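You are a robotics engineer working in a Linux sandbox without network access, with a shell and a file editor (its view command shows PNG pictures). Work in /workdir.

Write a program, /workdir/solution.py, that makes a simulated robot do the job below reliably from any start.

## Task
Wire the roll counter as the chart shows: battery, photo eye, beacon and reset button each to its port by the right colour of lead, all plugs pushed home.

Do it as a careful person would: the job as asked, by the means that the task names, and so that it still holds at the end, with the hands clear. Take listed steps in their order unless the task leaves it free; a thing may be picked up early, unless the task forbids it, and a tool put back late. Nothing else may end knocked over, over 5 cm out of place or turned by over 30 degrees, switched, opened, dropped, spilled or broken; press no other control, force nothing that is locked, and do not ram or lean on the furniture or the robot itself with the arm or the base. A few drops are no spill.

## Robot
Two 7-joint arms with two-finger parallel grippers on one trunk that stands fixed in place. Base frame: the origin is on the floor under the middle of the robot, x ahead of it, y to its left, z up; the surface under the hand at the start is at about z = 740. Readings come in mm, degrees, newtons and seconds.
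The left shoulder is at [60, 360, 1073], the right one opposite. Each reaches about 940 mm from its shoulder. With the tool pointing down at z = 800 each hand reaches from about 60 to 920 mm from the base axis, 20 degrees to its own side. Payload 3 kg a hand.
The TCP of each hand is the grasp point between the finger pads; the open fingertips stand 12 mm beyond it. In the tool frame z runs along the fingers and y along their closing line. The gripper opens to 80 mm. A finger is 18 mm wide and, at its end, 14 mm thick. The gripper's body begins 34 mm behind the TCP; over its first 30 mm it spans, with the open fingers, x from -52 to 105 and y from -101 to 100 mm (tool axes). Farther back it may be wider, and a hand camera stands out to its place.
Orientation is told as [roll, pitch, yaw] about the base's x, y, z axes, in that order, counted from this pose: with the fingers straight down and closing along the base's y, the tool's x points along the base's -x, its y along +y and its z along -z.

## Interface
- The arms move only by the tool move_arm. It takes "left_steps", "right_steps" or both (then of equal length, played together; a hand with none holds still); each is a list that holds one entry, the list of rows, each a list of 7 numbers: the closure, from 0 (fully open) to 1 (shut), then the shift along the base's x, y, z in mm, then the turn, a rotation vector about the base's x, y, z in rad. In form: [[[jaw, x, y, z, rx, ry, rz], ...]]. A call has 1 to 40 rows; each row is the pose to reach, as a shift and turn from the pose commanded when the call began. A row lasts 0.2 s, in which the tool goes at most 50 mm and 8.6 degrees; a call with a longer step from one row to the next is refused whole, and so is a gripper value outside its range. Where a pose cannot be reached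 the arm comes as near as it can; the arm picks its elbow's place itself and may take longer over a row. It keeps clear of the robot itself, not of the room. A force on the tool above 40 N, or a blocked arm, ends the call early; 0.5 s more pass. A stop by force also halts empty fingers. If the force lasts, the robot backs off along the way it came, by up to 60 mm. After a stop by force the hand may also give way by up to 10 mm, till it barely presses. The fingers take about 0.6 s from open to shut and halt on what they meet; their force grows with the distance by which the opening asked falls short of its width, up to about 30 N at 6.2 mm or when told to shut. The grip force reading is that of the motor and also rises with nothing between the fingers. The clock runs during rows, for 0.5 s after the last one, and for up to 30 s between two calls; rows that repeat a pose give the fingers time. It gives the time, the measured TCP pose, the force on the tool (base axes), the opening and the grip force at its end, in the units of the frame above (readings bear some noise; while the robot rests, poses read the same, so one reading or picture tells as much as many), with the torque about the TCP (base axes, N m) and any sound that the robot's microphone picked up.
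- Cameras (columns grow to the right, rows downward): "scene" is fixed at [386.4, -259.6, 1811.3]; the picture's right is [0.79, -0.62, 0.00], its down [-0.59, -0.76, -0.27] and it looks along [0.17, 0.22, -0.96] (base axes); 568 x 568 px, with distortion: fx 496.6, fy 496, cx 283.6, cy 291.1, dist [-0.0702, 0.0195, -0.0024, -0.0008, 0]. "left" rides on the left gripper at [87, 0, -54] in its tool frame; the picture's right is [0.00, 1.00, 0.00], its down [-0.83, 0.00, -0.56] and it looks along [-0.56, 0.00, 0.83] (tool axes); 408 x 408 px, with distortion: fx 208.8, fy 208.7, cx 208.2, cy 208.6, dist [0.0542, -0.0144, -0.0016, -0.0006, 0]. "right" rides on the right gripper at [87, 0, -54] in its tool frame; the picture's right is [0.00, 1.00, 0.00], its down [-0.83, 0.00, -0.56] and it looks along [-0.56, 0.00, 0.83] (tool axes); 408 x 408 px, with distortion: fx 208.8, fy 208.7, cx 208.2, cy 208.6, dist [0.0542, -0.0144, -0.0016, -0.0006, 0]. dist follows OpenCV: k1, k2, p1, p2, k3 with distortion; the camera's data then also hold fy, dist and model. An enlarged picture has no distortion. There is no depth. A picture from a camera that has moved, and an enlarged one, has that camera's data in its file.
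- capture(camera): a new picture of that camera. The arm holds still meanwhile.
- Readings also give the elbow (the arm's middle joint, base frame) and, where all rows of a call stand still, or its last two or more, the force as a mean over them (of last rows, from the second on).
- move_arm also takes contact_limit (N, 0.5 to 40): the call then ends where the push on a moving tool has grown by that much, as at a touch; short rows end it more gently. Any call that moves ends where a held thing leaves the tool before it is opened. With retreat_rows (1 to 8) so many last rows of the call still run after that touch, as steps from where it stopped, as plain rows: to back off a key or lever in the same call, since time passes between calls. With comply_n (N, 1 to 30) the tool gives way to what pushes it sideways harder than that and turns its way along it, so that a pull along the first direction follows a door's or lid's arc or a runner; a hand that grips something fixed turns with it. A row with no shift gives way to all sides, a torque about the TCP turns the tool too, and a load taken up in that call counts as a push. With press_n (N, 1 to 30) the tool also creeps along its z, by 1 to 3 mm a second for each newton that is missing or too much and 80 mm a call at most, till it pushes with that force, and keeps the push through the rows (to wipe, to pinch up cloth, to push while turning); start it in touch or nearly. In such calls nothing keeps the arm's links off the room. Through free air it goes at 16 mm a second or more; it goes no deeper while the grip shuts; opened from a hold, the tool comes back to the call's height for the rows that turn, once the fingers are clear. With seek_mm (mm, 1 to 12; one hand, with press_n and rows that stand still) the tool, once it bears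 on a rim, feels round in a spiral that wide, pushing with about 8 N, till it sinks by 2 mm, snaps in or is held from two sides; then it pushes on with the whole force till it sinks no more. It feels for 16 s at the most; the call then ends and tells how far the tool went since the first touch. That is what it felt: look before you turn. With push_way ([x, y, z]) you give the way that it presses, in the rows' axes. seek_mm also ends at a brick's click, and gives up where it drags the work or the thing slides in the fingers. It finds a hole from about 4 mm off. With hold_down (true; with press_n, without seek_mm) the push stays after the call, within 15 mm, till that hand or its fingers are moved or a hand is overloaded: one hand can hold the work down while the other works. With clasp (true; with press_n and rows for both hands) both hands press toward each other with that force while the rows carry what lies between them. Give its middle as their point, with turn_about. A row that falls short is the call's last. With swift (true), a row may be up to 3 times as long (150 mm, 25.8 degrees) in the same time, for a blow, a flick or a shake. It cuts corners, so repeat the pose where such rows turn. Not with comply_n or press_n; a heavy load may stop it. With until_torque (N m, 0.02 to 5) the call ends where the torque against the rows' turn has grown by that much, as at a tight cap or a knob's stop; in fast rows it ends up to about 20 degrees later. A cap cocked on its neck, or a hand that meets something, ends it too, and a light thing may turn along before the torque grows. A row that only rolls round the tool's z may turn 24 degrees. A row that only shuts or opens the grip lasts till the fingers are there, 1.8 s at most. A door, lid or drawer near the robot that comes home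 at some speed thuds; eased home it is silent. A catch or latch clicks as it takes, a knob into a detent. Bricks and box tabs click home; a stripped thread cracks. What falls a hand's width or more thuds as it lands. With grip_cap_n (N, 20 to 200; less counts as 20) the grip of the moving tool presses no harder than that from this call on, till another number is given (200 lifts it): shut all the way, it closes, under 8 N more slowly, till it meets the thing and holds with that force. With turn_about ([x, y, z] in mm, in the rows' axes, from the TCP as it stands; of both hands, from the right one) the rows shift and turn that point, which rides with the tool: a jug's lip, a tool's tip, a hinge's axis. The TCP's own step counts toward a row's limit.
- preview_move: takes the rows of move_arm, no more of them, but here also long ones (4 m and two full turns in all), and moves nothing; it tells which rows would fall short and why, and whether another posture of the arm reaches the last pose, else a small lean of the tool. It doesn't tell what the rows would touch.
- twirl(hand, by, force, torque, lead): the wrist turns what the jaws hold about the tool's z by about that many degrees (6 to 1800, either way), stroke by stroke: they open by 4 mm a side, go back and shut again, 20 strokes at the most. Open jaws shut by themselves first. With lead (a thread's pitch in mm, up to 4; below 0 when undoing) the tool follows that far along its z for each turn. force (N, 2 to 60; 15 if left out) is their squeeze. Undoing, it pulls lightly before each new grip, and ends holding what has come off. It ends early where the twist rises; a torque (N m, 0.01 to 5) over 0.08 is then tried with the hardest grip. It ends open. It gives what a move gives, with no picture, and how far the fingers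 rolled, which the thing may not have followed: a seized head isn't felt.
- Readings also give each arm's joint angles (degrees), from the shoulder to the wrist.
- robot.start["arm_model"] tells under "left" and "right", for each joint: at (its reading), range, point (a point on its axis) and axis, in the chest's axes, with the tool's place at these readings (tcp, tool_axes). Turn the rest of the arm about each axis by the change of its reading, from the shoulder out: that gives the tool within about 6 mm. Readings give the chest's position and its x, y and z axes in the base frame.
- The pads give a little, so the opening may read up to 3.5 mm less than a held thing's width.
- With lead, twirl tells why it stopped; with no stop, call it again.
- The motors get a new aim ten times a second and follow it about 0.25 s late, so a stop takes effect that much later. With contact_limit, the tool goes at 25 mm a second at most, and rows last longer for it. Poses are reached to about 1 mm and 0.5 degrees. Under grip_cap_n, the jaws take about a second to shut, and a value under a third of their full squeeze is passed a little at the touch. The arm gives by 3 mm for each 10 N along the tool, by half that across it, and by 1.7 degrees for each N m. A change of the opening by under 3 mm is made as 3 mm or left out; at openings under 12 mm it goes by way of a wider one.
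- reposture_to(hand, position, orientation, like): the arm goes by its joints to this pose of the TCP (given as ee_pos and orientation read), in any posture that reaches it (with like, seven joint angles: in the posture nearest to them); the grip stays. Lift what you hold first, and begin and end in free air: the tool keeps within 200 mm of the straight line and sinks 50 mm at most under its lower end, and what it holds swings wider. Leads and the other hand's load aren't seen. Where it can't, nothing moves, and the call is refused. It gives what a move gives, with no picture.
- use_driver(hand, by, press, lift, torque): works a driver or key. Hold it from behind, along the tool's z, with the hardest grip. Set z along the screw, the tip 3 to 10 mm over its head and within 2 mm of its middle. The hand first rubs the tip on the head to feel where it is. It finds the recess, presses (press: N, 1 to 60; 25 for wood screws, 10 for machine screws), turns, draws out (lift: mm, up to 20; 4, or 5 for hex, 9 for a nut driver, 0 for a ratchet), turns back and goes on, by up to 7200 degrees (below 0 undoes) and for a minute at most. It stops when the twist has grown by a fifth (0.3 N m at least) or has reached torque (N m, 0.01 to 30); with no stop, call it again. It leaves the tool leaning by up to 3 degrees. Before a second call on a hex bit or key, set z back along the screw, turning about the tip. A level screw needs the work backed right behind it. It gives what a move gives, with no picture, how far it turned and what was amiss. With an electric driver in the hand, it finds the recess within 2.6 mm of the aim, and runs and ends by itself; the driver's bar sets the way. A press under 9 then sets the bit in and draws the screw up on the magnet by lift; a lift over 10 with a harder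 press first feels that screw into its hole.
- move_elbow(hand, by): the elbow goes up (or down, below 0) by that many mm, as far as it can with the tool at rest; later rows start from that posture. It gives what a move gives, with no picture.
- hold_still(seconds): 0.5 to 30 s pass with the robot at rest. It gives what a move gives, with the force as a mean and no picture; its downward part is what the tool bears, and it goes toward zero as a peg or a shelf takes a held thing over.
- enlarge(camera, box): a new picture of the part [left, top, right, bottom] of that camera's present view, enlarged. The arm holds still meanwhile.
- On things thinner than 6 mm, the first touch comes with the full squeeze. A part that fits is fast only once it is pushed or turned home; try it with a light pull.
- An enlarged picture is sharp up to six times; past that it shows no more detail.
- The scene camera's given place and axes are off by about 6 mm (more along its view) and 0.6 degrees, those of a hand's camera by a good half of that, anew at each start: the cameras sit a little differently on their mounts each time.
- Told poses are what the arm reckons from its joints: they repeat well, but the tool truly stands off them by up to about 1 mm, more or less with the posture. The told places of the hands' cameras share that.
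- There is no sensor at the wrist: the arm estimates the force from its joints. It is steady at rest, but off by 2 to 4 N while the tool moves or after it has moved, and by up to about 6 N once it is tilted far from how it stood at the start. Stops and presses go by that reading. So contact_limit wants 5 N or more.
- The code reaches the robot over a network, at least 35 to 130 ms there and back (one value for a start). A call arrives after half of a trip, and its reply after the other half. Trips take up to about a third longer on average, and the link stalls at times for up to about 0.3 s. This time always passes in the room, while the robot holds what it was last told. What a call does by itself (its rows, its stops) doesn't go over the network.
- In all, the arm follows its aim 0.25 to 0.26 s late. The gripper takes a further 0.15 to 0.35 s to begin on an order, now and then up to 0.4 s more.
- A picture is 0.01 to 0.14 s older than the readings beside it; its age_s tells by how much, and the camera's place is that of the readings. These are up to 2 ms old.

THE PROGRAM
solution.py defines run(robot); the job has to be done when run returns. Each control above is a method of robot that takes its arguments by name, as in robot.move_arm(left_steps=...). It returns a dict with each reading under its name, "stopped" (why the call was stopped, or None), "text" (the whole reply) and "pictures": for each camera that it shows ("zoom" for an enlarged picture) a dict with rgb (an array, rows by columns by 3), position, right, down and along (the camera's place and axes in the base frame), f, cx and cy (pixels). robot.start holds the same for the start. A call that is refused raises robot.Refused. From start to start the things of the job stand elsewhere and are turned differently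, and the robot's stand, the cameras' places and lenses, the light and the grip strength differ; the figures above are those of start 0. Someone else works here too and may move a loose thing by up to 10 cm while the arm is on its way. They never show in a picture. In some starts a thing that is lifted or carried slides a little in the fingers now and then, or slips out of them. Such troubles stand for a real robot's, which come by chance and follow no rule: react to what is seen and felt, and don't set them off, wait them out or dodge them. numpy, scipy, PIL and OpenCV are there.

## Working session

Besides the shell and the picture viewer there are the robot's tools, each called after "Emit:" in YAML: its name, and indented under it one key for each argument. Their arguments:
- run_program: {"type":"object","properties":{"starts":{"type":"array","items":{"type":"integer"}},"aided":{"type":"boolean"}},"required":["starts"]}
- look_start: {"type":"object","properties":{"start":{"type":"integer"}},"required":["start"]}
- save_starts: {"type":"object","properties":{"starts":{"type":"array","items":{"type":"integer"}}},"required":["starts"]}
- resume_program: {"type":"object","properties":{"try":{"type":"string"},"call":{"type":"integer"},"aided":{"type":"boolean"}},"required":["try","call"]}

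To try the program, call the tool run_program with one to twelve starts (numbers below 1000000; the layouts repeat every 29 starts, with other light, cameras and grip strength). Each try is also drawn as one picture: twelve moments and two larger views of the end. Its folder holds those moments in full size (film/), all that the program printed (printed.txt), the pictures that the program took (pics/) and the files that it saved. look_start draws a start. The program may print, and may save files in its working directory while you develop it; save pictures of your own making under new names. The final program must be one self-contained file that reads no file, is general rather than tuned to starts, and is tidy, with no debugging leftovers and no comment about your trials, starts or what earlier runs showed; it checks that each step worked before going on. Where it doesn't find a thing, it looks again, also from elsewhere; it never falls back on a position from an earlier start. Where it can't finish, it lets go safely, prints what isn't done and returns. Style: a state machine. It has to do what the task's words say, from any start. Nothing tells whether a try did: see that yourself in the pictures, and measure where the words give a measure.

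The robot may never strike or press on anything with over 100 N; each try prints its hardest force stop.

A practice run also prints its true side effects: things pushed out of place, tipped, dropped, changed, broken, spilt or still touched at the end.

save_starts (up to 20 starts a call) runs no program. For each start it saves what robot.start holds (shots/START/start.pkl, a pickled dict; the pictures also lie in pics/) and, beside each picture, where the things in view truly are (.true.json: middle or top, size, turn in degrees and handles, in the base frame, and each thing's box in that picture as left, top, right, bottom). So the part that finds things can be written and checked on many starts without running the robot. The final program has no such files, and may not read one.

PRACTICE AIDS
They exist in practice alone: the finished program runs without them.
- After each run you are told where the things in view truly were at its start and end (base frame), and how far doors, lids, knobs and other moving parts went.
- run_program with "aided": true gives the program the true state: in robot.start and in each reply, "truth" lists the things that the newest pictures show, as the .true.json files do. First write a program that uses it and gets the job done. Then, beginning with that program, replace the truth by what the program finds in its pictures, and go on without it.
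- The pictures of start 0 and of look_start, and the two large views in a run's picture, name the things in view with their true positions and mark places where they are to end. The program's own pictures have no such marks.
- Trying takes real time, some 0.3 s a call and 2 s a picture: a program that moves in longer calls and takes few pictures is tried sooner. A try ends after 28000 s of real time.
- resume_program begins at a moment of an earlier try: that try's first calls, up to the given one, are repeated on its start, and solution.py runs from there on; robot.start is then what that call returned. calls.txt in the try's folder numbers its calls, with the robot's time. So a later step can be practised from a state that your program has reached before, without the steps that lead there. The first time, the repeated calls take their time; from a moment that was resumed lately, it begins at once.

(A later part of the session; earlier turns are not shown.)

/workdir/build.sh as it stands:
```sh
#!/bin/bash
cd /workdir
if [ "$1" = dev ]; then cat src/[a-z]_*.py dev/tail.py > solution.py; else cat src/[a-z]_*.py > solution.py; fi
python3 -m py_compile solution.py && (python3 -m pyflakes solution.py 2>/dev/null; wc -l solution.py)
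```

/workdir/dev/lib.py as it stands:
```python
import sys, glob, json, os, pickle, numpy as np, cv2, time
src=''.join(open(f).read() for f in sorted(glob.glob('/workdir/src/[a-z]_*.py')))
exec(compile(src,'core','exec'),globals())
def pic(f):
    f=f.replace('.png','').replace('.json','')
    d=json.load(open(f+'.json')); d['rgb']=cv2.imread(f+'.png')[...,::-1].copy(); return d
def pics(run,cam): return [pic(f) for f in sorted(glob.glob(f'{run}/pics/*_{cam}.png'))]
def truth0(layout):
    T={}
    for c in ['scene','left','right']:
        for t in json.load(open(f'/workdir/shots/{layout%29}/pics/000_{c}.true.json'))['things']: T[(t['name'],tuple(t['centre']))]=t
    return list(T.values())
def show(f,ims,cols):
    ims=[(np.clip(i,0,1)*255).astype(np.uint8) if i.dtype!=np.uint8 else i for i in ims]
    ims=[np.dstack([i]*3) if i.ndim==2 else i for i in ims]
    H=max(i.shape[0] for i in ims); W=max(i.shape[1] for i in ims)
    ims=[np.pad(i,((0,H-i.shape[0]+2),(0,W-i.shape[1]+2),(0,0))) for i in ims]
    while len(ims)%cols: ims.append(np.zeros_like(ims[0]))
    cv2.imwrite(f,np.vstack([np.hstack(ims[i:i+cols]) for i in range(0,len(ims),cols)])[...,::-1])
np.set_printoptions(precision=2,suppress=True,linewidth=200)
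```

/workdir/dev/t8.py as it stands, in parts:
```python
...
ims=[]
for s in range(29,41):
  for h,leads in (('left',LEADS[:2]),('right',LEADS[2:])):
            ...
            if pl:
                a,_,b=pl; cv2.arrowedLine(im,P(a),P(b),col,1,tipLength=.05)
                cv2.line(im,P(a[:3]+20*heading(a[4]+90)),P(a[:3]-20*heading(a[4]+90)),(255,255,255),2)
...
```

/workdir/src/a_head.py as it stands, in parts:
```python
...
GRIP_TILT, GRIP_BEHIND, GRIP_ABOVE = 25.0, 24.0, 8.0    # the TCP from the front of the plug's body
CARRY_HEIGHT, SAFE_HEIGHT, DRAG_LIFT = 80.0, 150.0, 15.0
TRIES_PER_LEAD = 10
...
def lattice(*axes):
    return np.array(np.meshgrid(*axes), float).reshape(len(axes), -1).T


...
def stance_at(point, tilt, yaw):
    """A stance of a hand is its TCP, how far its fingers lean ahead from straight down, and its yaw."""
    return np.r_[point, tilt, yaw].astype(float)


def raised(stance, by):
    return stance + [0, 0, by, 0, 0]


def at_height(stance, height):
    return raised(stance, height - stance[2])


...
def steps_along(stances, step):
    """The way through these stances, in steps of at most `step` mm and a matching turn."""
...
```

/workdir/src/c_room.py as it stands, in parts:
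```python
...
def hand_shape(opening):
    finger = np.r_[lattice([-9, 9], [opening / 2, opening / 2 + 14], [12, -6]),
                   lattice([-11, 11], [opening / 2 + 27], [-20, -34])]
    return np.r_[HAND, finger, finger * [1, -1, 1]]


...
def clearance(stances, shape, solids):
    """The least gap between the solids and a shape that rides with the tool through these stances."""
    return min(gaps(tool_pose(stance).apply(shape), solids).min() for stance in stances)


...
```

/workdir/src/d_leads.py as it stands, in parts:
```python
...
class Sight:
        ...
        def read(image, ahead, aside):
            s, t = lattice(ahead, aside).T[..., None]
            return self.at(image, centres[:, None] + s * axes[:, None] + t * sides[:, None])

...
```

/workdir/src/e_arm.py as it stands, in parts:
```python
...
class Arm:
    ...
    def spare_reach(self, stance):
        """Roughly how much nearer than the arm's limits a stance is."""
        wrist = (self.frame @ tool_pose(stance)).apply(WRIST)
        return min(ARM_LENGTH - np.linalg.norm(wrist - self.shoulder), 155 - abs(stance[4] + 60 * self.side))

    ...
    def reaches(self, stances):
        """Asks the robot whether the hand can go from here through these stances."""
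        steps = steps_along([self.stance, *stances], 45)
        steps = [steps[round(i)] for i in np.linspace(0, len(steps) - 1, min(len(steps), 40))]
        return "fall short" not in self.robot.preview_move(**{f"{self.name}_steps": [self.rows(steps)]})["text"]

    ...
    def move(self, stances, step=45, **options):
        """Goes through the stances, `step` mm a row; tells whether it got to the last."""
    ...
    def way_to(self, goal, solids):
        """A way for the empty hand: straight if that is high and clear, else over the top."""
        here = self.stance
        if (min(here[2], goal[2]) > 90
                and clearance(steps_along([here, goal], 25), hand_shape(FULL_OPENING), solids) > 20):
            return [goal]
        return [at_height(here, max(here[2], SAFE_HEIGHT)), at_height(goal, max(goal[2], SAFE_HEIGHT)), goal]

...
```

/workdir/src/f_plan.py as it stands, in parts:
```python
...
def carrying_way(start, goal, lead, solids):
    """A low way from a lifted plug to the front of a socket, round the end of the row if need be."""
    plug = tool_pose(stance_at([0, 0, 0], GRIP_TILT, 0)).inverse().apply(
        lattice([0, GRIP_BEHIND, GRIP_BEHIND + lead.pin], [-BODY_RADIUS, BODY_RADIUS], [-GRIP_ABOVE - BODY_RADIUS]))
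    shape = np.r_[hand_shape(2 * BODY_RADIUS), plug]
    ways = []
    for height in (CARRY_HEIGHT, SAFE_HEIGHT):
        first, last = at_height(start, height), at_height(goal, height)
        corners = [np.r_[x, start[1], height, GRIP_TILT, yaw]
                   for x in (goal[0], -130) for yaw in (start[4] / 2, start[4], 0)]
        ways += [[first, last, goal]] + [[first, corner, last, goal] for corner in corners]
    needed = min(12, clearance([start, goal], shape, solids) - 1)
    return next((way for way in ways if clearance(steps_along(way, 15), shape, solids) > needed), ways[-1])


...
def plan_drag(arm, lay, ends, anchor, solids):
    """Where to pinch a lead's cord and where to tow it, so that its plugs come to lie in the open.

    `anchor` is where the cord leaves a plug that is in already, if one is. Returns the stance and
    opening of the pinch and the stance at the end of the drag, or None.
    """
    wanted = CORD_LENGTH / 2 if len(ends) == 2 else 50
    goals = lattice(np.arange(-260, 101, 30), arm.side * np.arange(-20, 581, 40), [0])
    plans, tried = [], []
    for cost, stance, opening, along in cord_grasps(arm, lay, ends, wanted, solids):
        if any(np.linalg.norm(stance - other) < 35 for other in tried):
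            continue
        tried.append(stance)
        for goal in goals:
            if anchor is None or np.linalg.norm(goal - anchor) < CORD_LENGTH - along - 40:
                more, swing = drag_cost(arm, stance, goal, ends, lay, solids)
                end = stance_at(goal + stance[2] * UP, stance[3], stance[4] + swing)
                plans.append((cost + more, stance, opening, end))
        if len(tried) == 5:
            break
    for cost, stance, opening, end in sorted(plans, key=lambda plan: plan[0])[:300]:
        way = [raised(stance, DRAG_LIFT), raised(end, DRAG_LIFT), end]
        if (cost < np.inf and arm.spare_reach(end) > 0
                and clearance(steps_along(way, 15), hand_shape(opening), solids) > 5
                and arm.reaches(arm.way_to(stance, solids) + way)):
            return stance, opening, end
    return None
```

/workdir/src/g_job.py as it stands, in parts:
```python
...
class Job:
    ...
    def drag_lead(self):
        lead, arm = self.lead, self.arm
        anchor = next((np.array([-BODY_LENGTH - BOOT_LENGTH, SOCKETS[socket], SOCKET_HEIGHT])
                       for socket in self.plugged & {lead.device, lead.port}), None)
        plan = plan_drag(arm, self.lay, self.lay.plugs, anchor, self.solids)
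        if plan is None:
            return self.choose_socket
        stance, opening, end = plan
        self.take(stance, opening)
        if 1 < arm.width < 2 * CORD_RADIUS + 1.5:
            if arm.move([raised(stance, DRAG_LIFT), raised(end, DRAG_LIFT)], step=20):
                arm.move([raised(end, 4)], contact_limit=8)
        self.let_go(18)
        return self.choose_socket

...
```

View /workdir/view/m1.png

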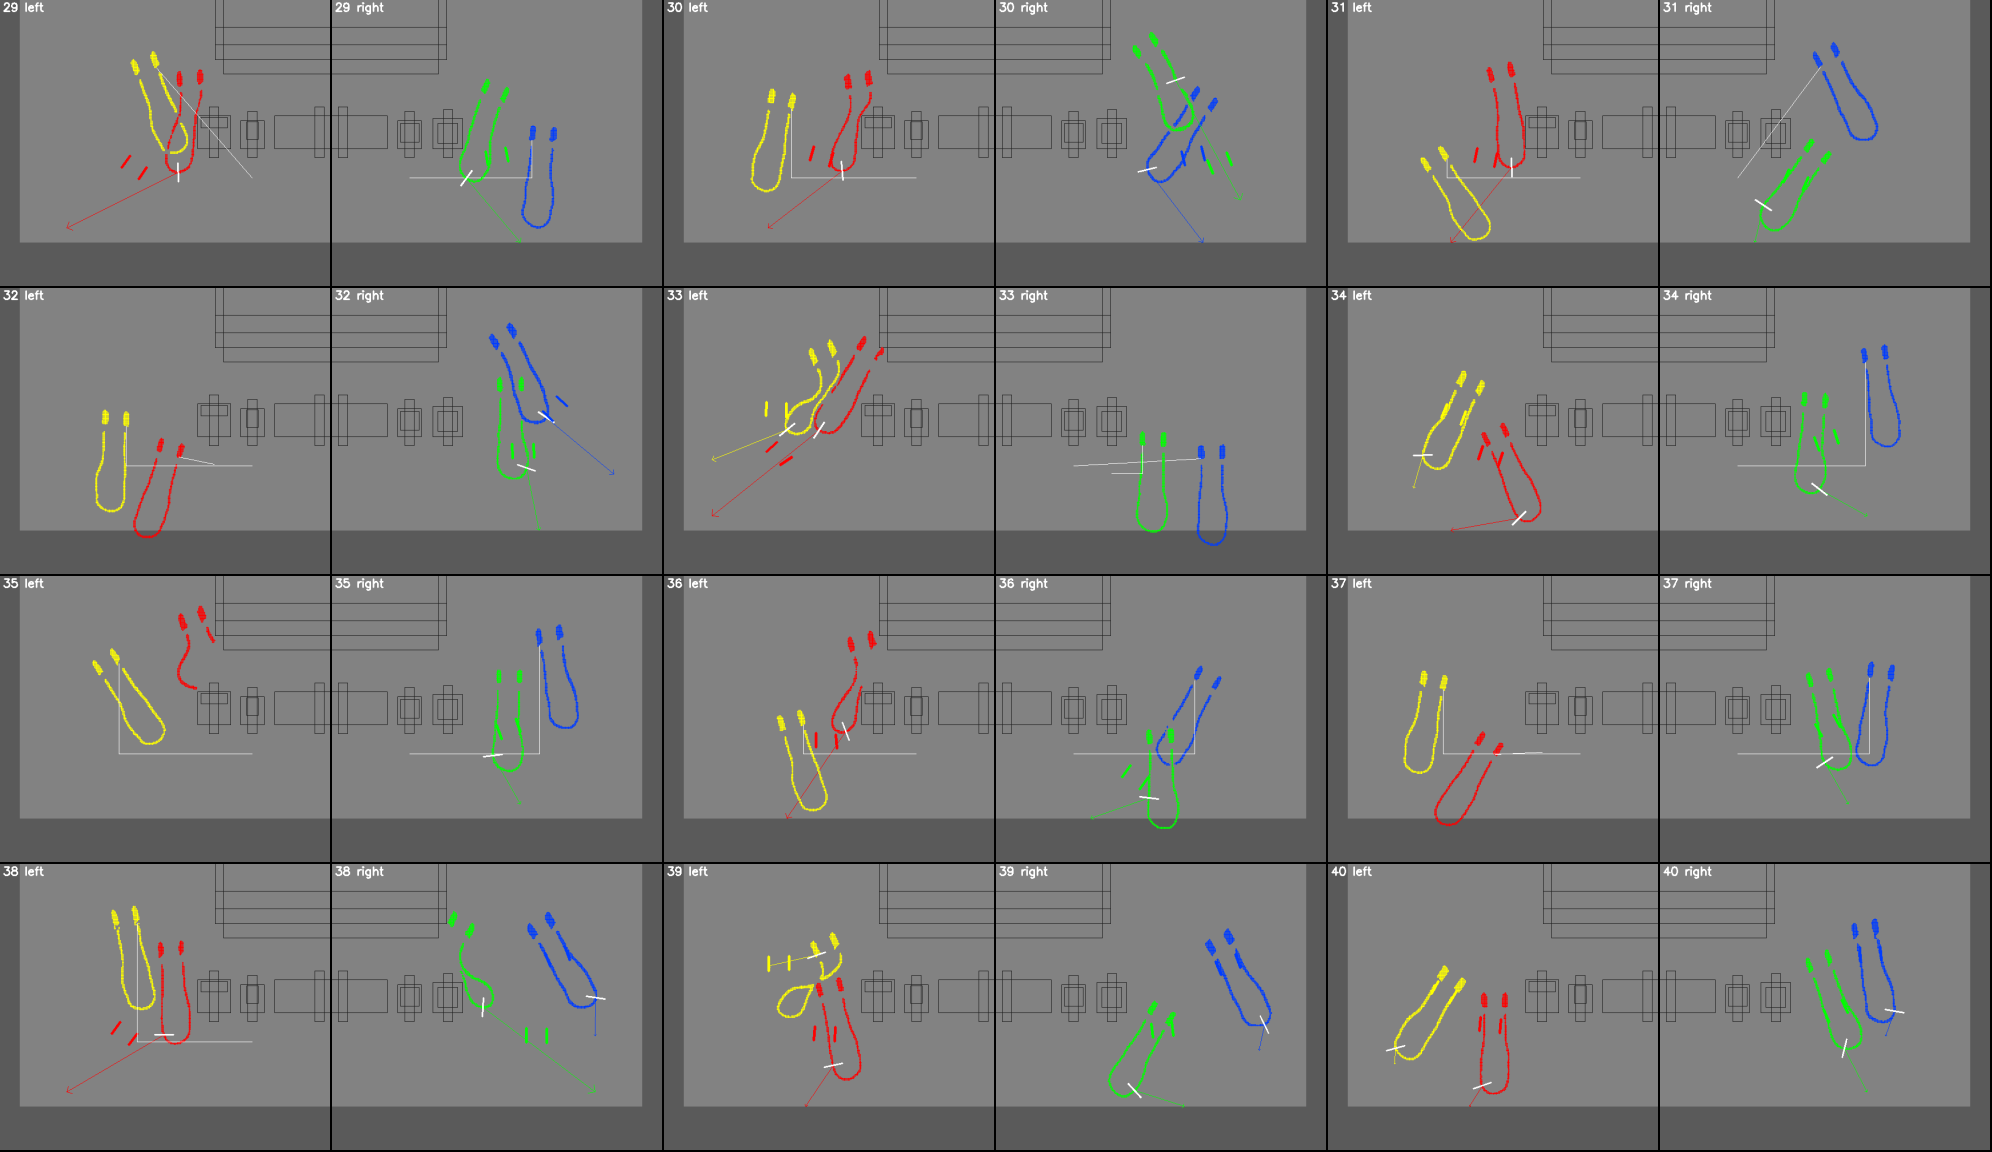

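```bash
cd /workdir; python3 - <<'EOF'
p='/workdir/src/f_plan.py'; s=open(p).read()
a=s.index("    ways = []\n"); b=s.index("    needed = ")
s=s[:a]+'''    last = at_height(goal, CARRY_HEIGHT)
    ways = [[at_height(start, CARRY_HEIGHT), last, goal]]
    for height in (CARRY_HEIGHT, 115, SAFE_HEIGHT):
        for yaw, x in lattice([start[4] / 2, start[4], 0], [goal[0], -130]):
            ways.append([at_height(start, height), stance_at([x, start[1], height], GRIP_TILT, yaw), last, goal])
'''+s[b:]
a=s.index("    for cost, stance, opening, end in sorted(plans"); 
s=s[:a]+'''    for cost, stance, opening, end in sorted(plans, key=lambda plan: plan[0])[:100]:
        for lift in (15, 45, 75) if cost < np.inf and arm.spare_reach(end) > 0 else ():
            way = [raised(stance, lift), raised(end, lift), end]
            if clearance(steps_along(way, 15), hand_shape(opening), solids) > 5:
                if arm.reaches(arm.way_to(stance, solids) + way):
                    return stance, opening, way
                break
    return None
'''
s=s.replace("opening of the pinch and the stance at the end of the drag, or None.","opening of the pinch and the way of the drag, or None.")
open(p,'w').write(s)
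p='/workdir/src/g_job.py'; s=open(p).read()
s=s.replace("stance, opening, end = plan","stance, opening, way = plan")
s=s.replace("""            if arm.move([raised(stance, DRAG_LIFT), raised(end, DRAG_LIFT)], step=20):
                arm.move([raised(end, 4)], contact_limit=8)""","""            if arm.move([*way[:-1], raised(way[-1], 15)], step=20):
                arm.move([raised(way[-1], 4)], contact_limit=8)""")
open(p,'w').write(s)
p='/workdir/src/a_head.py'; s=open(p).read()
s=s.replace("CARRY_HEIGHT, SAFE_HEIGHT, DRAG_LIFT = 80.0, 150.0, 15.0","CARRY_HEIGHT, SAFE_HEIGHT = 80.0, 150.0")
open(p,'w').write(s)
EOF
sed -i 's/a,_,b=pl;/a,_,b=pl; b=b[-1];/; s/range(29,41)/(29,31,35)/' dev/t8.py; python3 dev/t8.py | cut -c1-260; ./build.sh dev
```

```text
29 red drag [False] (array([-51.25, 302.  ,  12.  ,   0.  , -88.36]), 22, [array([-51.25, 302.  ,  27.  ,   0.  , -88.36]), array([-170.  ,  540.  ,   27.  ,    0.  , -129.07]), array([-170.  ,  540.  ,   12.  ,    0.  , -129.07])]) 1.0
29 yellow direct [171.36 347.1   15.    25.    21.21] 32 4 115.0
29 blue direct [  16.96 -404.32   15.     25.     -3.32] 32 4 80.0
29 green drag [True] (array([ -63.71, -264.57,   12.  ,    0.  ,   52.95]), 22, [array([ -63.71, -264.57,   27.  ,    0.  ,   52.95]), array([-200.  , -380.  ,   27.  ,    0.  ,   87.04]), array([-200.  , -380.  ,   12.  ,    0.  ,   87.04])]) 1.1
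31 red drag [True] (array([-40.8 , 290.4 ,  13.92,  15.  , -88.72]), 22, [array([-40.8 , 290.4 ,  28.92,  15.  , -88.72]), array([-200.  ,  420.  ,   28.92,   15.  , -117.61]), array([-200.  ,  420.  ,   13.92,   15.  , -117.61])]) 1.3
31 yellow direct [-23.24 428.37  15.    25.    30.36] 32 4 80.0
31 blue direct [ 173.22 -319.43   15.     25.     28.54] 32 4 115.0
31 green drag [False] (array([-121.14, -198.57,   12.  ,    0.  ,  -32.22]), 22, [array([-121.14, -198.57,   27.  ,    0.  ,  -32.22]), array([-200.  , -180.  ,   27.  ,    0.  ,  -19.48]), array([-200.  , -180.  ,   12.  ,    0.  ,  -19.48])]) 0.9
35 red drag [False] (array([104.57, 301.14,  12.  ,   0.  ,  11.53]), 22, [array([104.57, 301.14,  87.  ,   0.  ,  11.53]), array([-140.  ,  540.  ,   87.  ,    0.  ,  -16.59]), array([-140.  ,  540.  ,   12.  ,    0.  ,  -16.59])]) 0.5
35 yellow direct [130.56 428.21  15.    25.    35.18] 32 4 80.0
35 blue direct [ 168.8  -421.62   15.     25.     12.75] 32 4 80.0
35 green drag [True] (array([ -66.  , -321.25,   12.  ,    0.  ,    6.97]), 22, [array([ -66.  , -321.25,   27.  ,    0.  ,    6.97]), array([-170.  , -380.  ,   27.  ,    0.  ,   27.83]), array([-170.  , -380.  ,   12.  ,    0.  ,   27.83])]) 1.0
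994 solution.py
```

Emit:
run_program:
  starts: [29,32,35,37]
  aided: true

```text
start 29: the program ran to its end; ended at 384 s after 280 calls; force stops 0; side effects: none; picture: runs/009_start29/film.png
truly, at the start (base frame, mm): blue lead middle [622.0, -419.0, 743.0]; blue plug middle [739.0, -404.0, 747.0], turned -94.0 degrees; blue plug middle [736.0, -448.0, 747.0], turned -94.0 degrees; red lead middle [738.0, 289.0, 744.0]; red plug middle [848.0, 299.0, 747.0], turned -85.0 degrees; red plug middle [852.0, 255.0, 747.0], turned -85.0 degrees; green lead middle [719.0, -290.0, 743.0]; green plug middle [845.0, -308.0, 747.0], turned -112.0 degrees; green plug middle [828.0, -349.0, 747.0], turned -112.0 degrees; yellow lead middle [775.0, 331.0, 743.0]; yellow plug middle [876.0, 392.0, 747.0], turned -69.0 degrees; yellow plug middle [891.0, 351.0, 747.0], turned -69.0 degrees
truly, at the end (base frame, mm): blue lead middle [611.0, -37.0, 769.0]; blue plug middle [697.0, -143.0, 780.0], turned -91.0 degrees; red lead middle [615.0, 122.0, 763.0]; red plug middle [695.0, 23.0, 780.0], turned -90.0 degrees; red plug middle [694.0, 225.0, 780.0], turned -89.0 degrees; green lead middle [614.0, -121.0, 765.0]; green plug middle [705.0, -225.0, 780.0], turned -90.0 degrees; green plug middle [705.0, -23.0, 780.0], turned -90.0 degrees; yellow lead middle [547.0, 164.0, 698.0]; yellow plug middle [529.0, 175.0, 520.0], turned -20.0 degrees; yellow plug middle [697.0, 143.0, 780.0], turned -90.0 degrees
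Not done: the yellow lead is not home in the SENSOR socket.
SDSpciv SDSpciv Spciv SDSSSSSSSSSpciv Spciv SDSpciv SDSpciv  7 t 383.6

start 32: the program ran to its end; ended at 371 s after 258 calls; force stops 1, the hardest at 40 N; side effects: cnt blue lead a on the floor; cnt blue lead b on the floor; picture: runs/009_start32/film.png
truly, at the start (base frame, mm): blue lead middle [813.0, -393.0, 744.0]; blue plug middle [905.0, -324.0, 747.0], turned -57.0 degrees; blue plug middle [929.0, -361.0, 747.0], turned -57.0 degrees; red lead middle [570.0, 351.0, 743.0]; red plug middle [686.0, 340.0, 747.0], turned -106.0 degrees; red plug middle [674.0, 298.0, 747.0], turned -106.0 degrees; green lead middle [698.0, -361.0, 743.0]; green plug middle [822.0, -336.0, 747.0], turned -89.0 degrees; green plug middle [822.0, -380.0, 747.0], turned -89.0 degrees; yellow lead middle [628.0, 443.0, 743.0]; yellow plug middle [746.0, 455.0, 747.0], turned -95.0 degrees; yellow plug middle [742.0, 412.0, 747.0], turned -95.0 degrees
truly, at the end (base frame, mm): blue lead middle [402.0, -388.0, 5.0]; blue plug middle [313.0, -209.0, 7.0], turned -164.0 degrees; blue plug middle [423.0, -588.0, 7.0], turned -3.0 degrees; red lead middle [615.0, 119.0, 769.0]; red plug middle [695.0, 23.0, 780.0], turned -90.0 degrees; red plug middle [695.0, 225.0, 780.0], turned -90.0 degrees; green lead middle [613.0, -121.0, 765.0]; green plug middle [705.0, -225.0, 780.0], turned -90.0 degrees; green plug middle [705.0, -22.0, 780.0], turned -90.0 degrees; yellow lead middle [602.0, 46.0, 769.0]; yellow plug middle [697.0, -67.0, 780.0], turned -91.0 degrees; yellow plug middle [697.0, 143.0, 780.0], turned -90.0 degrees
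Not done: the blue lead is not home in the beacon socket.
Not done: the blue lead is not home in the LAMP socket.
Spciv SDSpciv Spciv Spciv SDSDSDSDSDSDSDSDSDSDSDSpciv Spciv  6 t 371.0

start 35: the program ran to its end; ended at 409 s after 272 calls; force stops 2, the hardest at 42 N; side effects: cnt blue lead b is still touched; picture: runs/009_start35/film.png
truly, at the start (base frame, mm): blue lead middle [782.0, -412.0, 743.0]; blue plug middle [891.0, -367.0, 747.0], turned -78.0 degrees; blue plug middle [900.0, -410.0, 747.0], turned -78.0 degrees; red lead middle [831.0, 287.0, 744.0]; red plug middle [917.0, 342.0, 747.0], turned -69.0 degrees; red plug middle [932.0, 302.0, 747.0], turned -69.0 degrees; green lead middle [690.0, -301.0, 743.0]; green plug middle [815.0, -281.0, 747.0], turned -91.0 degrees; green plug middle [814.0, -325.0, 747.0], turned -91.0 degrees; yellow lead middle [737.0, 440.0, 743.0]; yellow plug middle [823.0, 521.0, 747.0], turned -57.0 degrees; yellow plug middle [846.0, 484.0, 747.0], turned -57.0 degrees
truly, at the end (base frame, mm): blue lead middle [548.0, -171.0, 751.0]; blue plug middle [574.0, -320.0, 747.0], turned -150.0 degrees; red lead middle [620.0, 152.0, 776.0]; red plug middle [695.0, 73.0, 780.0], turned -89.0 degrees; red plug middle [694.0, 275.0, 780.0], turned -90.0 degrees; green lead middle [690.0, -297.0, 743.0]; green plug middle [815.0, -281.0, 747.0], turned -92.0 degrees; green plug middle [813.0, -326.0, 747.0], turned -92.0 degrees; yellow lead middle [605.0, 90.0, 771.0]; yellow plug middle [697.0, -17.0, 780.0], turned -90.0 degrees; yellow plug middle [697.0, 193.0, 780.0], turned -90.0 degrees
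SDSDSpciv Spciv Spciv Spciv Spciv SDSpcBSpcBSpciBSpSpcBSp 4 t 409.0

start 37: the program ran to its end; ended at 356 s after 251 calls; force stops 2, the hardest at 40 N; side effects: none; picture: runs/009_start37/film.png
truly, at the start (base frame, mm): blue lead middle [703.0, -533.0, 743.0]; blue plug middle [821.0, -525.0, 747.0], turned -98.0 degrees; blue plug middle [815.0, -568.0, 747.0], turned -98.0 degrees; red lead middle [566.0, 297.0, 743.0]; red plug middle [675.0, 258.0, 747.0], turned -121.0 degrees; red plug middle [653.0, 220.0, 747.0], turned -121.0 degrees; green lead middle [691.0, -444.0, 743.0]; green plug middle [806.0, -395.0, 747.0], turned -76.0 degrees; green plug middle [817.0, -438.0, 747.0], turned -77.0 degrees; yellow lead middle [685.0, 380.0, 743.0]; yellow plug middle [803.0, 376.0, 747.0], turned -102.0 degrees; yellow plug middle [793.0, 333.0, 747.0], turned -102.0 degrees
truly, at the end (base frame, mm): blue lead middle [611.0, -136.0, 770.0]; blue plug middle [697.0, -243.0, 780.0], turned -90.0 degrees; blue plug middle [697.0, -32.0, 780.0], turned -90.0 degrees; red lead middle [617.0, 18.0, 767.0]; red plug middle [695.0, -77.0, 780.0], turned -90.0 degrees; red plug middle [695.0, 125.0, 780.0], turned -89.0 degrees; green lead middle [607.0, -224.0, 770.0]; green plug middle [705.0, -325.0, 780.0], turned -90.0 degrees; green plug middle [705.0, -122.0, 780.0], turned -90.0 degrees; yellow lead middle [602.0, -56.0, 769.0]; yellow plug middle [697.0, -167.0, 780.0], turned -91.0 degrees; yellow plug middle [697.0, 43.0, 780.0], turned -90.0 degrees
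Spciv SDSpciv Spciv Spciv Spciv SDSDSDSDSDSDSDSpciv SDSpciv Spciv  8 t 356.5
```

```bash
cd /workdir; ls runs/009_start37; sed -n 1,150p runs/009_start37/log.txt | cut -c1-250
```

```text
calls.txt
film
film.png
log.pkl
log.txt
pics
printed.txt
solution.py
locate_row None None t0 truth 
   1 t2.1 l 6r [-150.1  430.9  280.    -0.     0.1] F [0.7, 2.0, 1.4] w 80.0 g 0.1  
   2 t3.7 r 5r [-149.8 -431.   279.7   -0.     0.1] F [-0.1, 0.0, 0.6] w 80.0 g 0.0  
calibrate_hands None None t3.7 truth 
   3 t5.7 l 7r [-89.8 188.6 169.6  -5.3  19.7] F [-0.7, 1.4, -1.0] w 80.0 g 0.1  
   4 capture left
   5 t7.3 l 5r [-79.8 160.1 101.3  25.3   0.1] F [1.4, 2.7, 0.1] w 80.0 g 0.0  
   6 capture left
   7 t8.9 l 5r [-70.1 169.8 109.7  19.9 -35. ] F [1.6, 3.7, 0.6] w 80.0 g 0.1  
   8 capture left
   9 t11.3 l 8r [-150.   431.   279.4    0.3    0. ] F [-1.4, 0.5, -1.3] w 80.0 g 0.0  
   10 t13.3 r 7r [ -90.6 -188.5  170.5   -5.2  -20.2] F [-2.0, -0.9, 0.5] w 80.0 g 0.0  
   11 capture right
   12 t14.9 r 5r [ -79.8 -161.1   99.9   25.2    0.2] F [-0.4, -1.6, 0.1] w 80.0 g 0.1  
   13 capture right
   14 t16.6 r 5r [ -69.8 -169.6  109.6   20.2   35.1] F [-1.4, -1.0, 0.2] w 80.0 g 0.1  
   15 capture right
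   16 t18.9 r 8r [-150.5 -430.4  279.9    0.1   -0.4] F [-0.9, 0.0, 0.1] w 80.0 g 0.0  
choose_socket None None t18.9 truth 
survey red battery t18.9 truth (-35 357 7 y-31 t90) (-57 319 7 y-31 t90)
   17 t20.1 l 3r [-110.3  329.3  250.    -0.3    0.1] F [0.0, 3.1, -0.7] w 80.0 g 0.1  
   18 capture left
   19 enlarge left
pick red battery t20.1 truth (-35 357 7 y-31 t90) (-57 319 7 y-31 t90)
   plug [-55.5 320.    7. ] -31
   21 t23.5 l 6r [-62.5 324.7 135.2  24.9 -31.1] F [1.2, 3.4, 0.4] w 80.0 g 0.0  
   22 enlarge left
   23 t25.7 l 5r [-63.9 324.4  34.9  25.1 -30.5] F [2.0, 2.8, 1.1] w 31.6 g 0.0  
   24 t27.1 l 1r [-64.6 325.2  15.   25.  -31. ] F [2.3, 1.8, 1.0] w 31.6 g 0.0 {'contact_limit': 8} 
   25 t28.4 l 2r [-64.7 325.2  14.7  25.  -31. ] F [2.6, 1.7, 0.8] w 12.8 g 29.8  
carry red battery t28.4 truth (-35 357 7 y-31 t90) (-57 320 7 y-31 t90)
   26 t31.0 l 10r [-58.9 224.5  48.5  25.3   0.1] F [0.2, 2.3, -0.5] w 12.8 g 30.0  
insert red battery t31.0 truth (-33 350 7 y20 t90) (-50 224 41 y0 t90)
   27 enlarge left
   inhand truth (-33 350 7 y20 t90) (-50 224 40 y0 t90) tcp [-58.9 224.5  48.5  25.3   0.1]
   28 t32.0 l 2r [-38.1 225.5  47.5  24.8   0.2] F [0.8, 1.5, -0.2] w 12.8 g 29.7  
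   29 t32.9 l 1r [-38.1 224.5  48.1  25.2   0.1] F [0.3, 2.7, 0.0] w 12.8 g 29.8  
   30 t37.0 l 5r [-24.5 224.6  47.9  23.8  -0.4] F [-1.2, 1.6, 0.2] w 12.8 g 29.9 {'press_n': 24, 'seek_mm': 4} stopped in row 5 (left hand): it sank and bears again, or is held from two sides; the commanded pose is now the measured one the left tool
   31 t38.4 l 2r [-24.5 224.6  47.9  23.8  -0.4] F [0.3, 1.4, 0.2] w 23.8 g 0.1  
   32 t39.6 l 3r [-24.3 224.5 150.2  23.8  -0.5] F [1.5, 2.4, 0.4] w 23.8 g 0.1  
check_plug red battery t39.6 truth (-33 351 7 y21 t90) (-16 224 40 y0 t90)
   33 t41.0 l 4r [ 50.3 224.9 180.1  -0.   -0.1] F [0.7, 1.1, 0.3] w 23.8 g 0.1  
   34 enlarge left
   gap red battery 0.75
choose_socket red battery t41.0 truth (-33 351 7 y21 t90) (-16 224 40 y0 t90)
survey red 12 V t41.0 truth (-33 351 7 y21 t90) (-16 224 40 y0 t90)
   35 t42.9 l 5r [-110.2  329.3  249.3    0.2    0.1] F [1.3, 2.3, -1.3] w 80.0 g 0.0  
   36 capture left
   37 enlarge left
drag_lead red 12 V t42.9 truth (-33 351 7 y21 t90) (-16 224 40 y0 t90)
   39 t47.0 l 7r [-112.5  321.7   31.7   -0.2   15.2] F [0.5, 1.7, -0.6] w 21.5 g 0.1  
   40 t48.4 l 1r [-112.5  321.3   12.4   -0.    15.2] F [-0.2, 1.6, 0.3] w 21.8 g 0.8 {'contact_limit': 8} 
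   41 t49.8 l 2r [-112.6  321.2   12.4   -0.    15.2] F [-0.4, 1.5, 0.1] w 2.9 g 29.9  
   42 t51.5 l 6r [-170.1  339.9   27.    -0.    -3.7] F [0.7, 2.7, 0.1] w 2.9 g 30.0  
   43 t52.5 l 1r [-169.5  339.5   16.1   -0.1   -3.7] F [1.2, 2.0, -0.6] w 2.9 g 29.5 {'contact_limit': 8} 
   44 t53.9 l 2r [-169.5  339.5   16.1   -0.1   -3.7] F [1.2, 1.9, -0.5] w 18.0 g 0.2  
   45 t55.8 l 3r [-169.4  339.3  150.    -0.1   -3.7] F [-0.3, 2.7, 0.0] w 18.0 g 0.1  
choose_socket red 12 V t55.8 truth (-149 386 7 y72 t90) (-16 224 40 y0 t90)
survey red 12 V t55.8 truth (-149 386 7 y72 t90) (-16 224 40 y0 t90)
   46 t58.2 l 3r [-110.1  330.9  249.4    0.2   -0. ] F [-0.7, 1.4, -2.2] w 79.8 g 0.1  
   47 capture left
   48 enlarge left
pick red 12 V t58.2 truth (-149 386 7 y72 t90) (-16 224 40 y0 t90)
   plug [-147.4  385.9    7. ] 72
   50 t62.4 l 11r [-149.9  376.8  135.7   24.9   71.8] F [1.1, 1.6, -0.3] w 79.8 g 0.1  
   51 enlarge left
   52 t64.5 l 5r [-151.5  377.    35.    25.    71.3] F [0.8, 1.3, 0.5] w 32.2 g 0.1  
   53 t65.9 l 1r [-151.6  377.2   15.    25.1   71.2] F [1.5, 1.1, -0.6] w 32.5 g 0.1 {'contact_limit': 8} 
   54 t67.3 l 2r [-151.6  377.    15.    25.1   71.2] F [0.6, 1.5, 1.5] w 12.8 g 30.0  
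carry red 12 V t67.3 truth (-149 386 7 y72 t90) (-16 224 40 y0 t90)
   55 t71.9 l 20r [-57.9  22.3  47.7  25.2  -0.3] F [1.6, 3.4, 1.0] w 12.8 g 30.2  
insert red 12 V t71.9 truth (-49 22 40 y1 t90) (-16 224 40 y0 t90)
   56 enlarge left
   inhand truth (-49 22 39 y1 t90) (-16 224 40 y0 t90) tcp [-57.9  22.3  47.7  25.2  -0.3]
   57 t72.9 l 2r [-38.4  23.1  48.2  24.7   0.3] F [-0.2, 2.7, 0.2] w 12.8 g 30.1  
   58 t73.7 l 1r [-38.3  22.1  48.   25.1  -0.4] F [0.2, 2.9, 0.2] w 12.8 g 29.9  
   59 t77.5 l 5r [-25.3  21.7  48.2  23.2  -0.4] F [-3.9, 1.5, 1.7] w 12.8 g 29.5 {'press_n': 24, 'seek_mm': 4} stopped in row 5 (left hand): it sank and bears again, or is held from two sides; the commanded pose is now the measured one the left tool
   60 t79.0 l 2r [-25.3  21.7  48.2  23.2  -0.4] F [-2.3, 1.4, 1.4] w 23.8 g 0.1  
   61 t80.2 l 3r [-26.   21.8 150.   23.1  -0.1] F [0.6, 1.4, -0.4] w 23.8 g 0.1  
check_plug red 12 V t80.2 truth (-17 22 40 y0 t90) (-16 224 40 y0 t90)
   62 t81.6 l 4r [ 37.4  22.5 173.7   4.   -0. ] F [0.1, 1.0, 0.6] w 23.8 g 0.0   left hand out of reach, approached as far as the arm can: row 4 (row 4: the arm is stretched; short by 14.0 mm and 4.0 degrees)
   63 enlarge left
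   gap red 12 V -0.0
choose_socket red 12 V t81.6 truth (-17 22 40 y0 t90) (-16 224 40 y0 t90)
survey yellow photo eye t81.6 truth (92 475 7 y-12 t90) (82 432 7 y-12 t90)
   64 t84.4 l 8r [-110.3  330.3  250.7    0.2   -0.4] F [-0.4, -0.4, 0.0] w 80.0 g 0.0  
   65 capture left
   66 enlarge left
pick yellow photo eye t84.4 truth (92 475 7 y-12 t90) (82 432 7 y-12 t90)
   plug [ 83.8 433.9   7. ] -14
   68 t88.3 l 6r [ 75.4 435.9 135.2  24.8 -14.1] F [0.8, 2.2, 0.1] w 80.0 g 0.1  
   69 enlarge left
   70 t91.3 l 5r [ 74.5 435.   35.4  24.9 -12.6] F [-0.1, 1.4, 0.0] w 31.9 g 0.0  
   71 t92.7 l 1r [ 74.6 434.3  15.   25.1 -12.8] F [0.9, 1.9, 0.7] w 31.6 g 0.1 {'contact_limit': 8} 
   72 t94.4 l 2r [ 74.6 434.3  15.   25.1 -12.8] F [1.1, 1.7, 1.3] w 12.8 g 30.0  
carry yellow photo eye t94.4 truth (92 475 7 y-12 t90) (83 432 7 y-13 t90)
   73 t99.6 l 23r [-63.2 142.9  48.2  25.1   0.2] F [1.6, 1.8, -0.9] w 12.8 g 30.2  
insert yellow photo eye t99.6 truth (-81 348 7 y50 t90) (-55 143 40 y0 t90)
   74 enlarge left
   inhand truth (-81 348 7 y50 t90) (-55 143 41 y0 t90) tcp [-63.2 142.9  48.2  25.1   0.2]
   75 t100.7 l 2r [-42.2 143.9  48.1  25.    0.1] F [0.9, 3.2, -0.5] w 12.8 g 29.9  
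   76 t101.4 l 1r [-42.2 142.9  47.4  25.    0.1] F [0.6, 2.7, -1.3] w 12.8 g 30.4  
   77 t105.6 l 5r [-22.9 142.3  47.7  23.8  -0.2] F [0.2, 3.2, 1.7] w 12.5 g 30.1 {'press_n': 24, 'seek_mm': 4} stopped in row 5 (left hand): it sank and bears again, or is held from two sides; the commanded pose is now the measured one the left tool
   78 t107.0 l 2r [-23.  142.3  47.7  23.8  -0.2] F [0.2, 3.5, 2.3] w 23.5 g 0.2  
   79 t108.2 l 3r [-22.7 142.6 149.3  23.7  -0.2] F [-0.7, 2.5, -1.5] w 23.5 g 0.0  
check_plug yellow photo eye t108.2 truth (-81 348 7 y52 t90) (-16 142 40 y0 t90)
   80 t109.7 l 4r [ 49.6 142.9 179.9  -0.   -0.1] F [-2.1, 4.1, -1.4] w 23.5 g 0.1  
   81 enlarge left
   gap yellow photo eye 0.75
choose_socket yellow photo eye t109.7 truth (-81 348 7 y52 t90) (-16 142 40 y0 t90)
survey yellow SENSOR t109.7 truth (-81 348 7 y52 t90) (-16 142 40 y0 t90)
   82 t111.9 l 6r [-110.3  329.3  250.5    0.2   -0. ] F [1.4, 0.4, -0.8] w 79.8 g 0.0  
   83 capture left
   84 enlarge left
pick yellow SENSOR t111.9 truth (-81 348 7 y52 t90) (-16 142 40 y0 t90)
   plug [-79.7 348.2   7. ] 53
   86 t116.1 l 8r [-84.2 341.9 134.2  24.8  52.7] F [0.7, 1.3, -1.4] w 79.8 g 0.0  
   87 enlarge left
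   88 t119.0 l 5r [-86.2 340.4  36.2  25.3  51.8] F [0.3, 0.8, -0.1] w 32.2 g 0.1  
   89 t120.4 l 1r [-86.2 341.2  15.   24.8  51.8] F [1.4, 2.1, 1.2] w 32.2 g 0.0 {'contact_limit': 8} 
   90 t121.8 l 2r [-86.3 341.   15.   24.7  51.8] F [1.5, 2.0, 3.6] w 12.8 g 30.1  
carry yellow SENSOR t121.8 truth (-81 348 7 y52 t90) (-16 142 40 y0 t90)
   91 t126.7 l 22r [-62.5 -66.9  47.6  25.2  -0. ] F [1.3, 2.5, 1.0] w 12.8 g 30.2  
insert yellow SENSOR t126.7 truth (-54 -67 40 y1 t91) (-16 142 40 y0 t90)
   92 enlarge left
   inhand truth (-54 -67 40 y1 t91) (-16 142 40 y0 t90) tcp [-62.5 -66.9  47.6  25.2  -0. ]
   93 t127.8 l 2r [-42.4 -67.4  47.2  24.8   0.1] F [0.7, 1.8, -1.2] w 12.8 g 29.3  
   94 t128.5 l 1r [-42.4 -67.6  48.1  25.2  -0.1] F [1.2, 2.0, -0.7] w 12.8 g 30.4  
   95 t132.5 l 5r [-25.  -68.6  48.   23.5  -0. ] F [-0.4, 3.7, 0.1] w 12.8 g 29.8 {'press_n': 24, 'seek_mm': 4} stopped in row 5 (left hand): it sank and bears again, or is held from two sides; the commanded pose is now the measured one the left too
   96 t133.8 l 2r [-25.  -68.6  48.1  23.5  -0. ] F [0.5, 2.6, 0.1] w 23.8 g 0.0  
   97 t135.4 l 3r [-24.3 -68.6 149.7  23.5  -0.2] F [1.5, 2.6, 0.4] w 23.8 g 0.2  
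check_plug yellow SENSOR t135.4 truth (-17 -68 40 y0 t90) (-16 142 40 y0 t90)
   98 t136.4 l 4r [  7.3 -67.3 162.4  13.6  -0.1] F [0.3, 2.0, -1.4] w 23.8 g 0.1   left hand out of reach, approached as far as the arm can: row 2 (row 2: the arm is stretched; short by 7.0 mm and 2.0 degrees)
   99 enlarge left
   gap yellow SENSOR 1.5
choose_socket yellow SENSOR t136.4 truth (-17 -68 40 y0 t90) (-16 142 40 y0 t90)
   100 t140.2 l 12r [-151.6  429.3  279.8   -0.     0.1] F [1.2, 0.5, -0.8] w 23.8 g 0.0  
survey blue beacon t140.2 truth (108 -427 7 y-8 t90) (102 -470 7 y-8 t90)
   101 t141.5 r 3r [-109.8 -329.5  250.1   -0.1    0. ] F [-0.4, -1.2, 1.0] w 80.0 g 0.0  
   102 capture right
   103 enlarge right
pick blue beacon t141.5 truth (108 -427 7 y-8 t90) (102 -470 7 y-8 t90)
   plug [ 109.3 -424.4    7. ] -8
   105 t144.7 r 6r [  99.9 -423.8  135.    24.6   -7.4] F [-1.1, -1.3, 0.7] w 80.0 g 0.1  
   106 enlarge right
   107 t147.4 r 5r [ 100.7 -423.9   35.2   25.4   -8.4] F [-0.7, -1.9, 0.3] w 32.2 g 0.0  
   108 t148.8 r 1r [ 100.3 -424.5   15.7   25.    -8.5] F [-0.6, -1.9, -0.7] w 32.2 g 0.1 {'contact_limit': 8} 
   109 t150.3 r 2r [ 100.3 -424.5   15.5   25.    -8.5] F [-0.4, -2.1, -0.7] w 12.8 g 30.1  
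carry blue beacon t150.3 truth (108 -426 7 y-8 t90) (102 -470 7 y-8 t90)
   110 t155.7 r 24r [ -63.  -143.1   47.5   25.1    0. ] F [-0.4, -0.9, 0.3] w 12.8 g 30.0  
```

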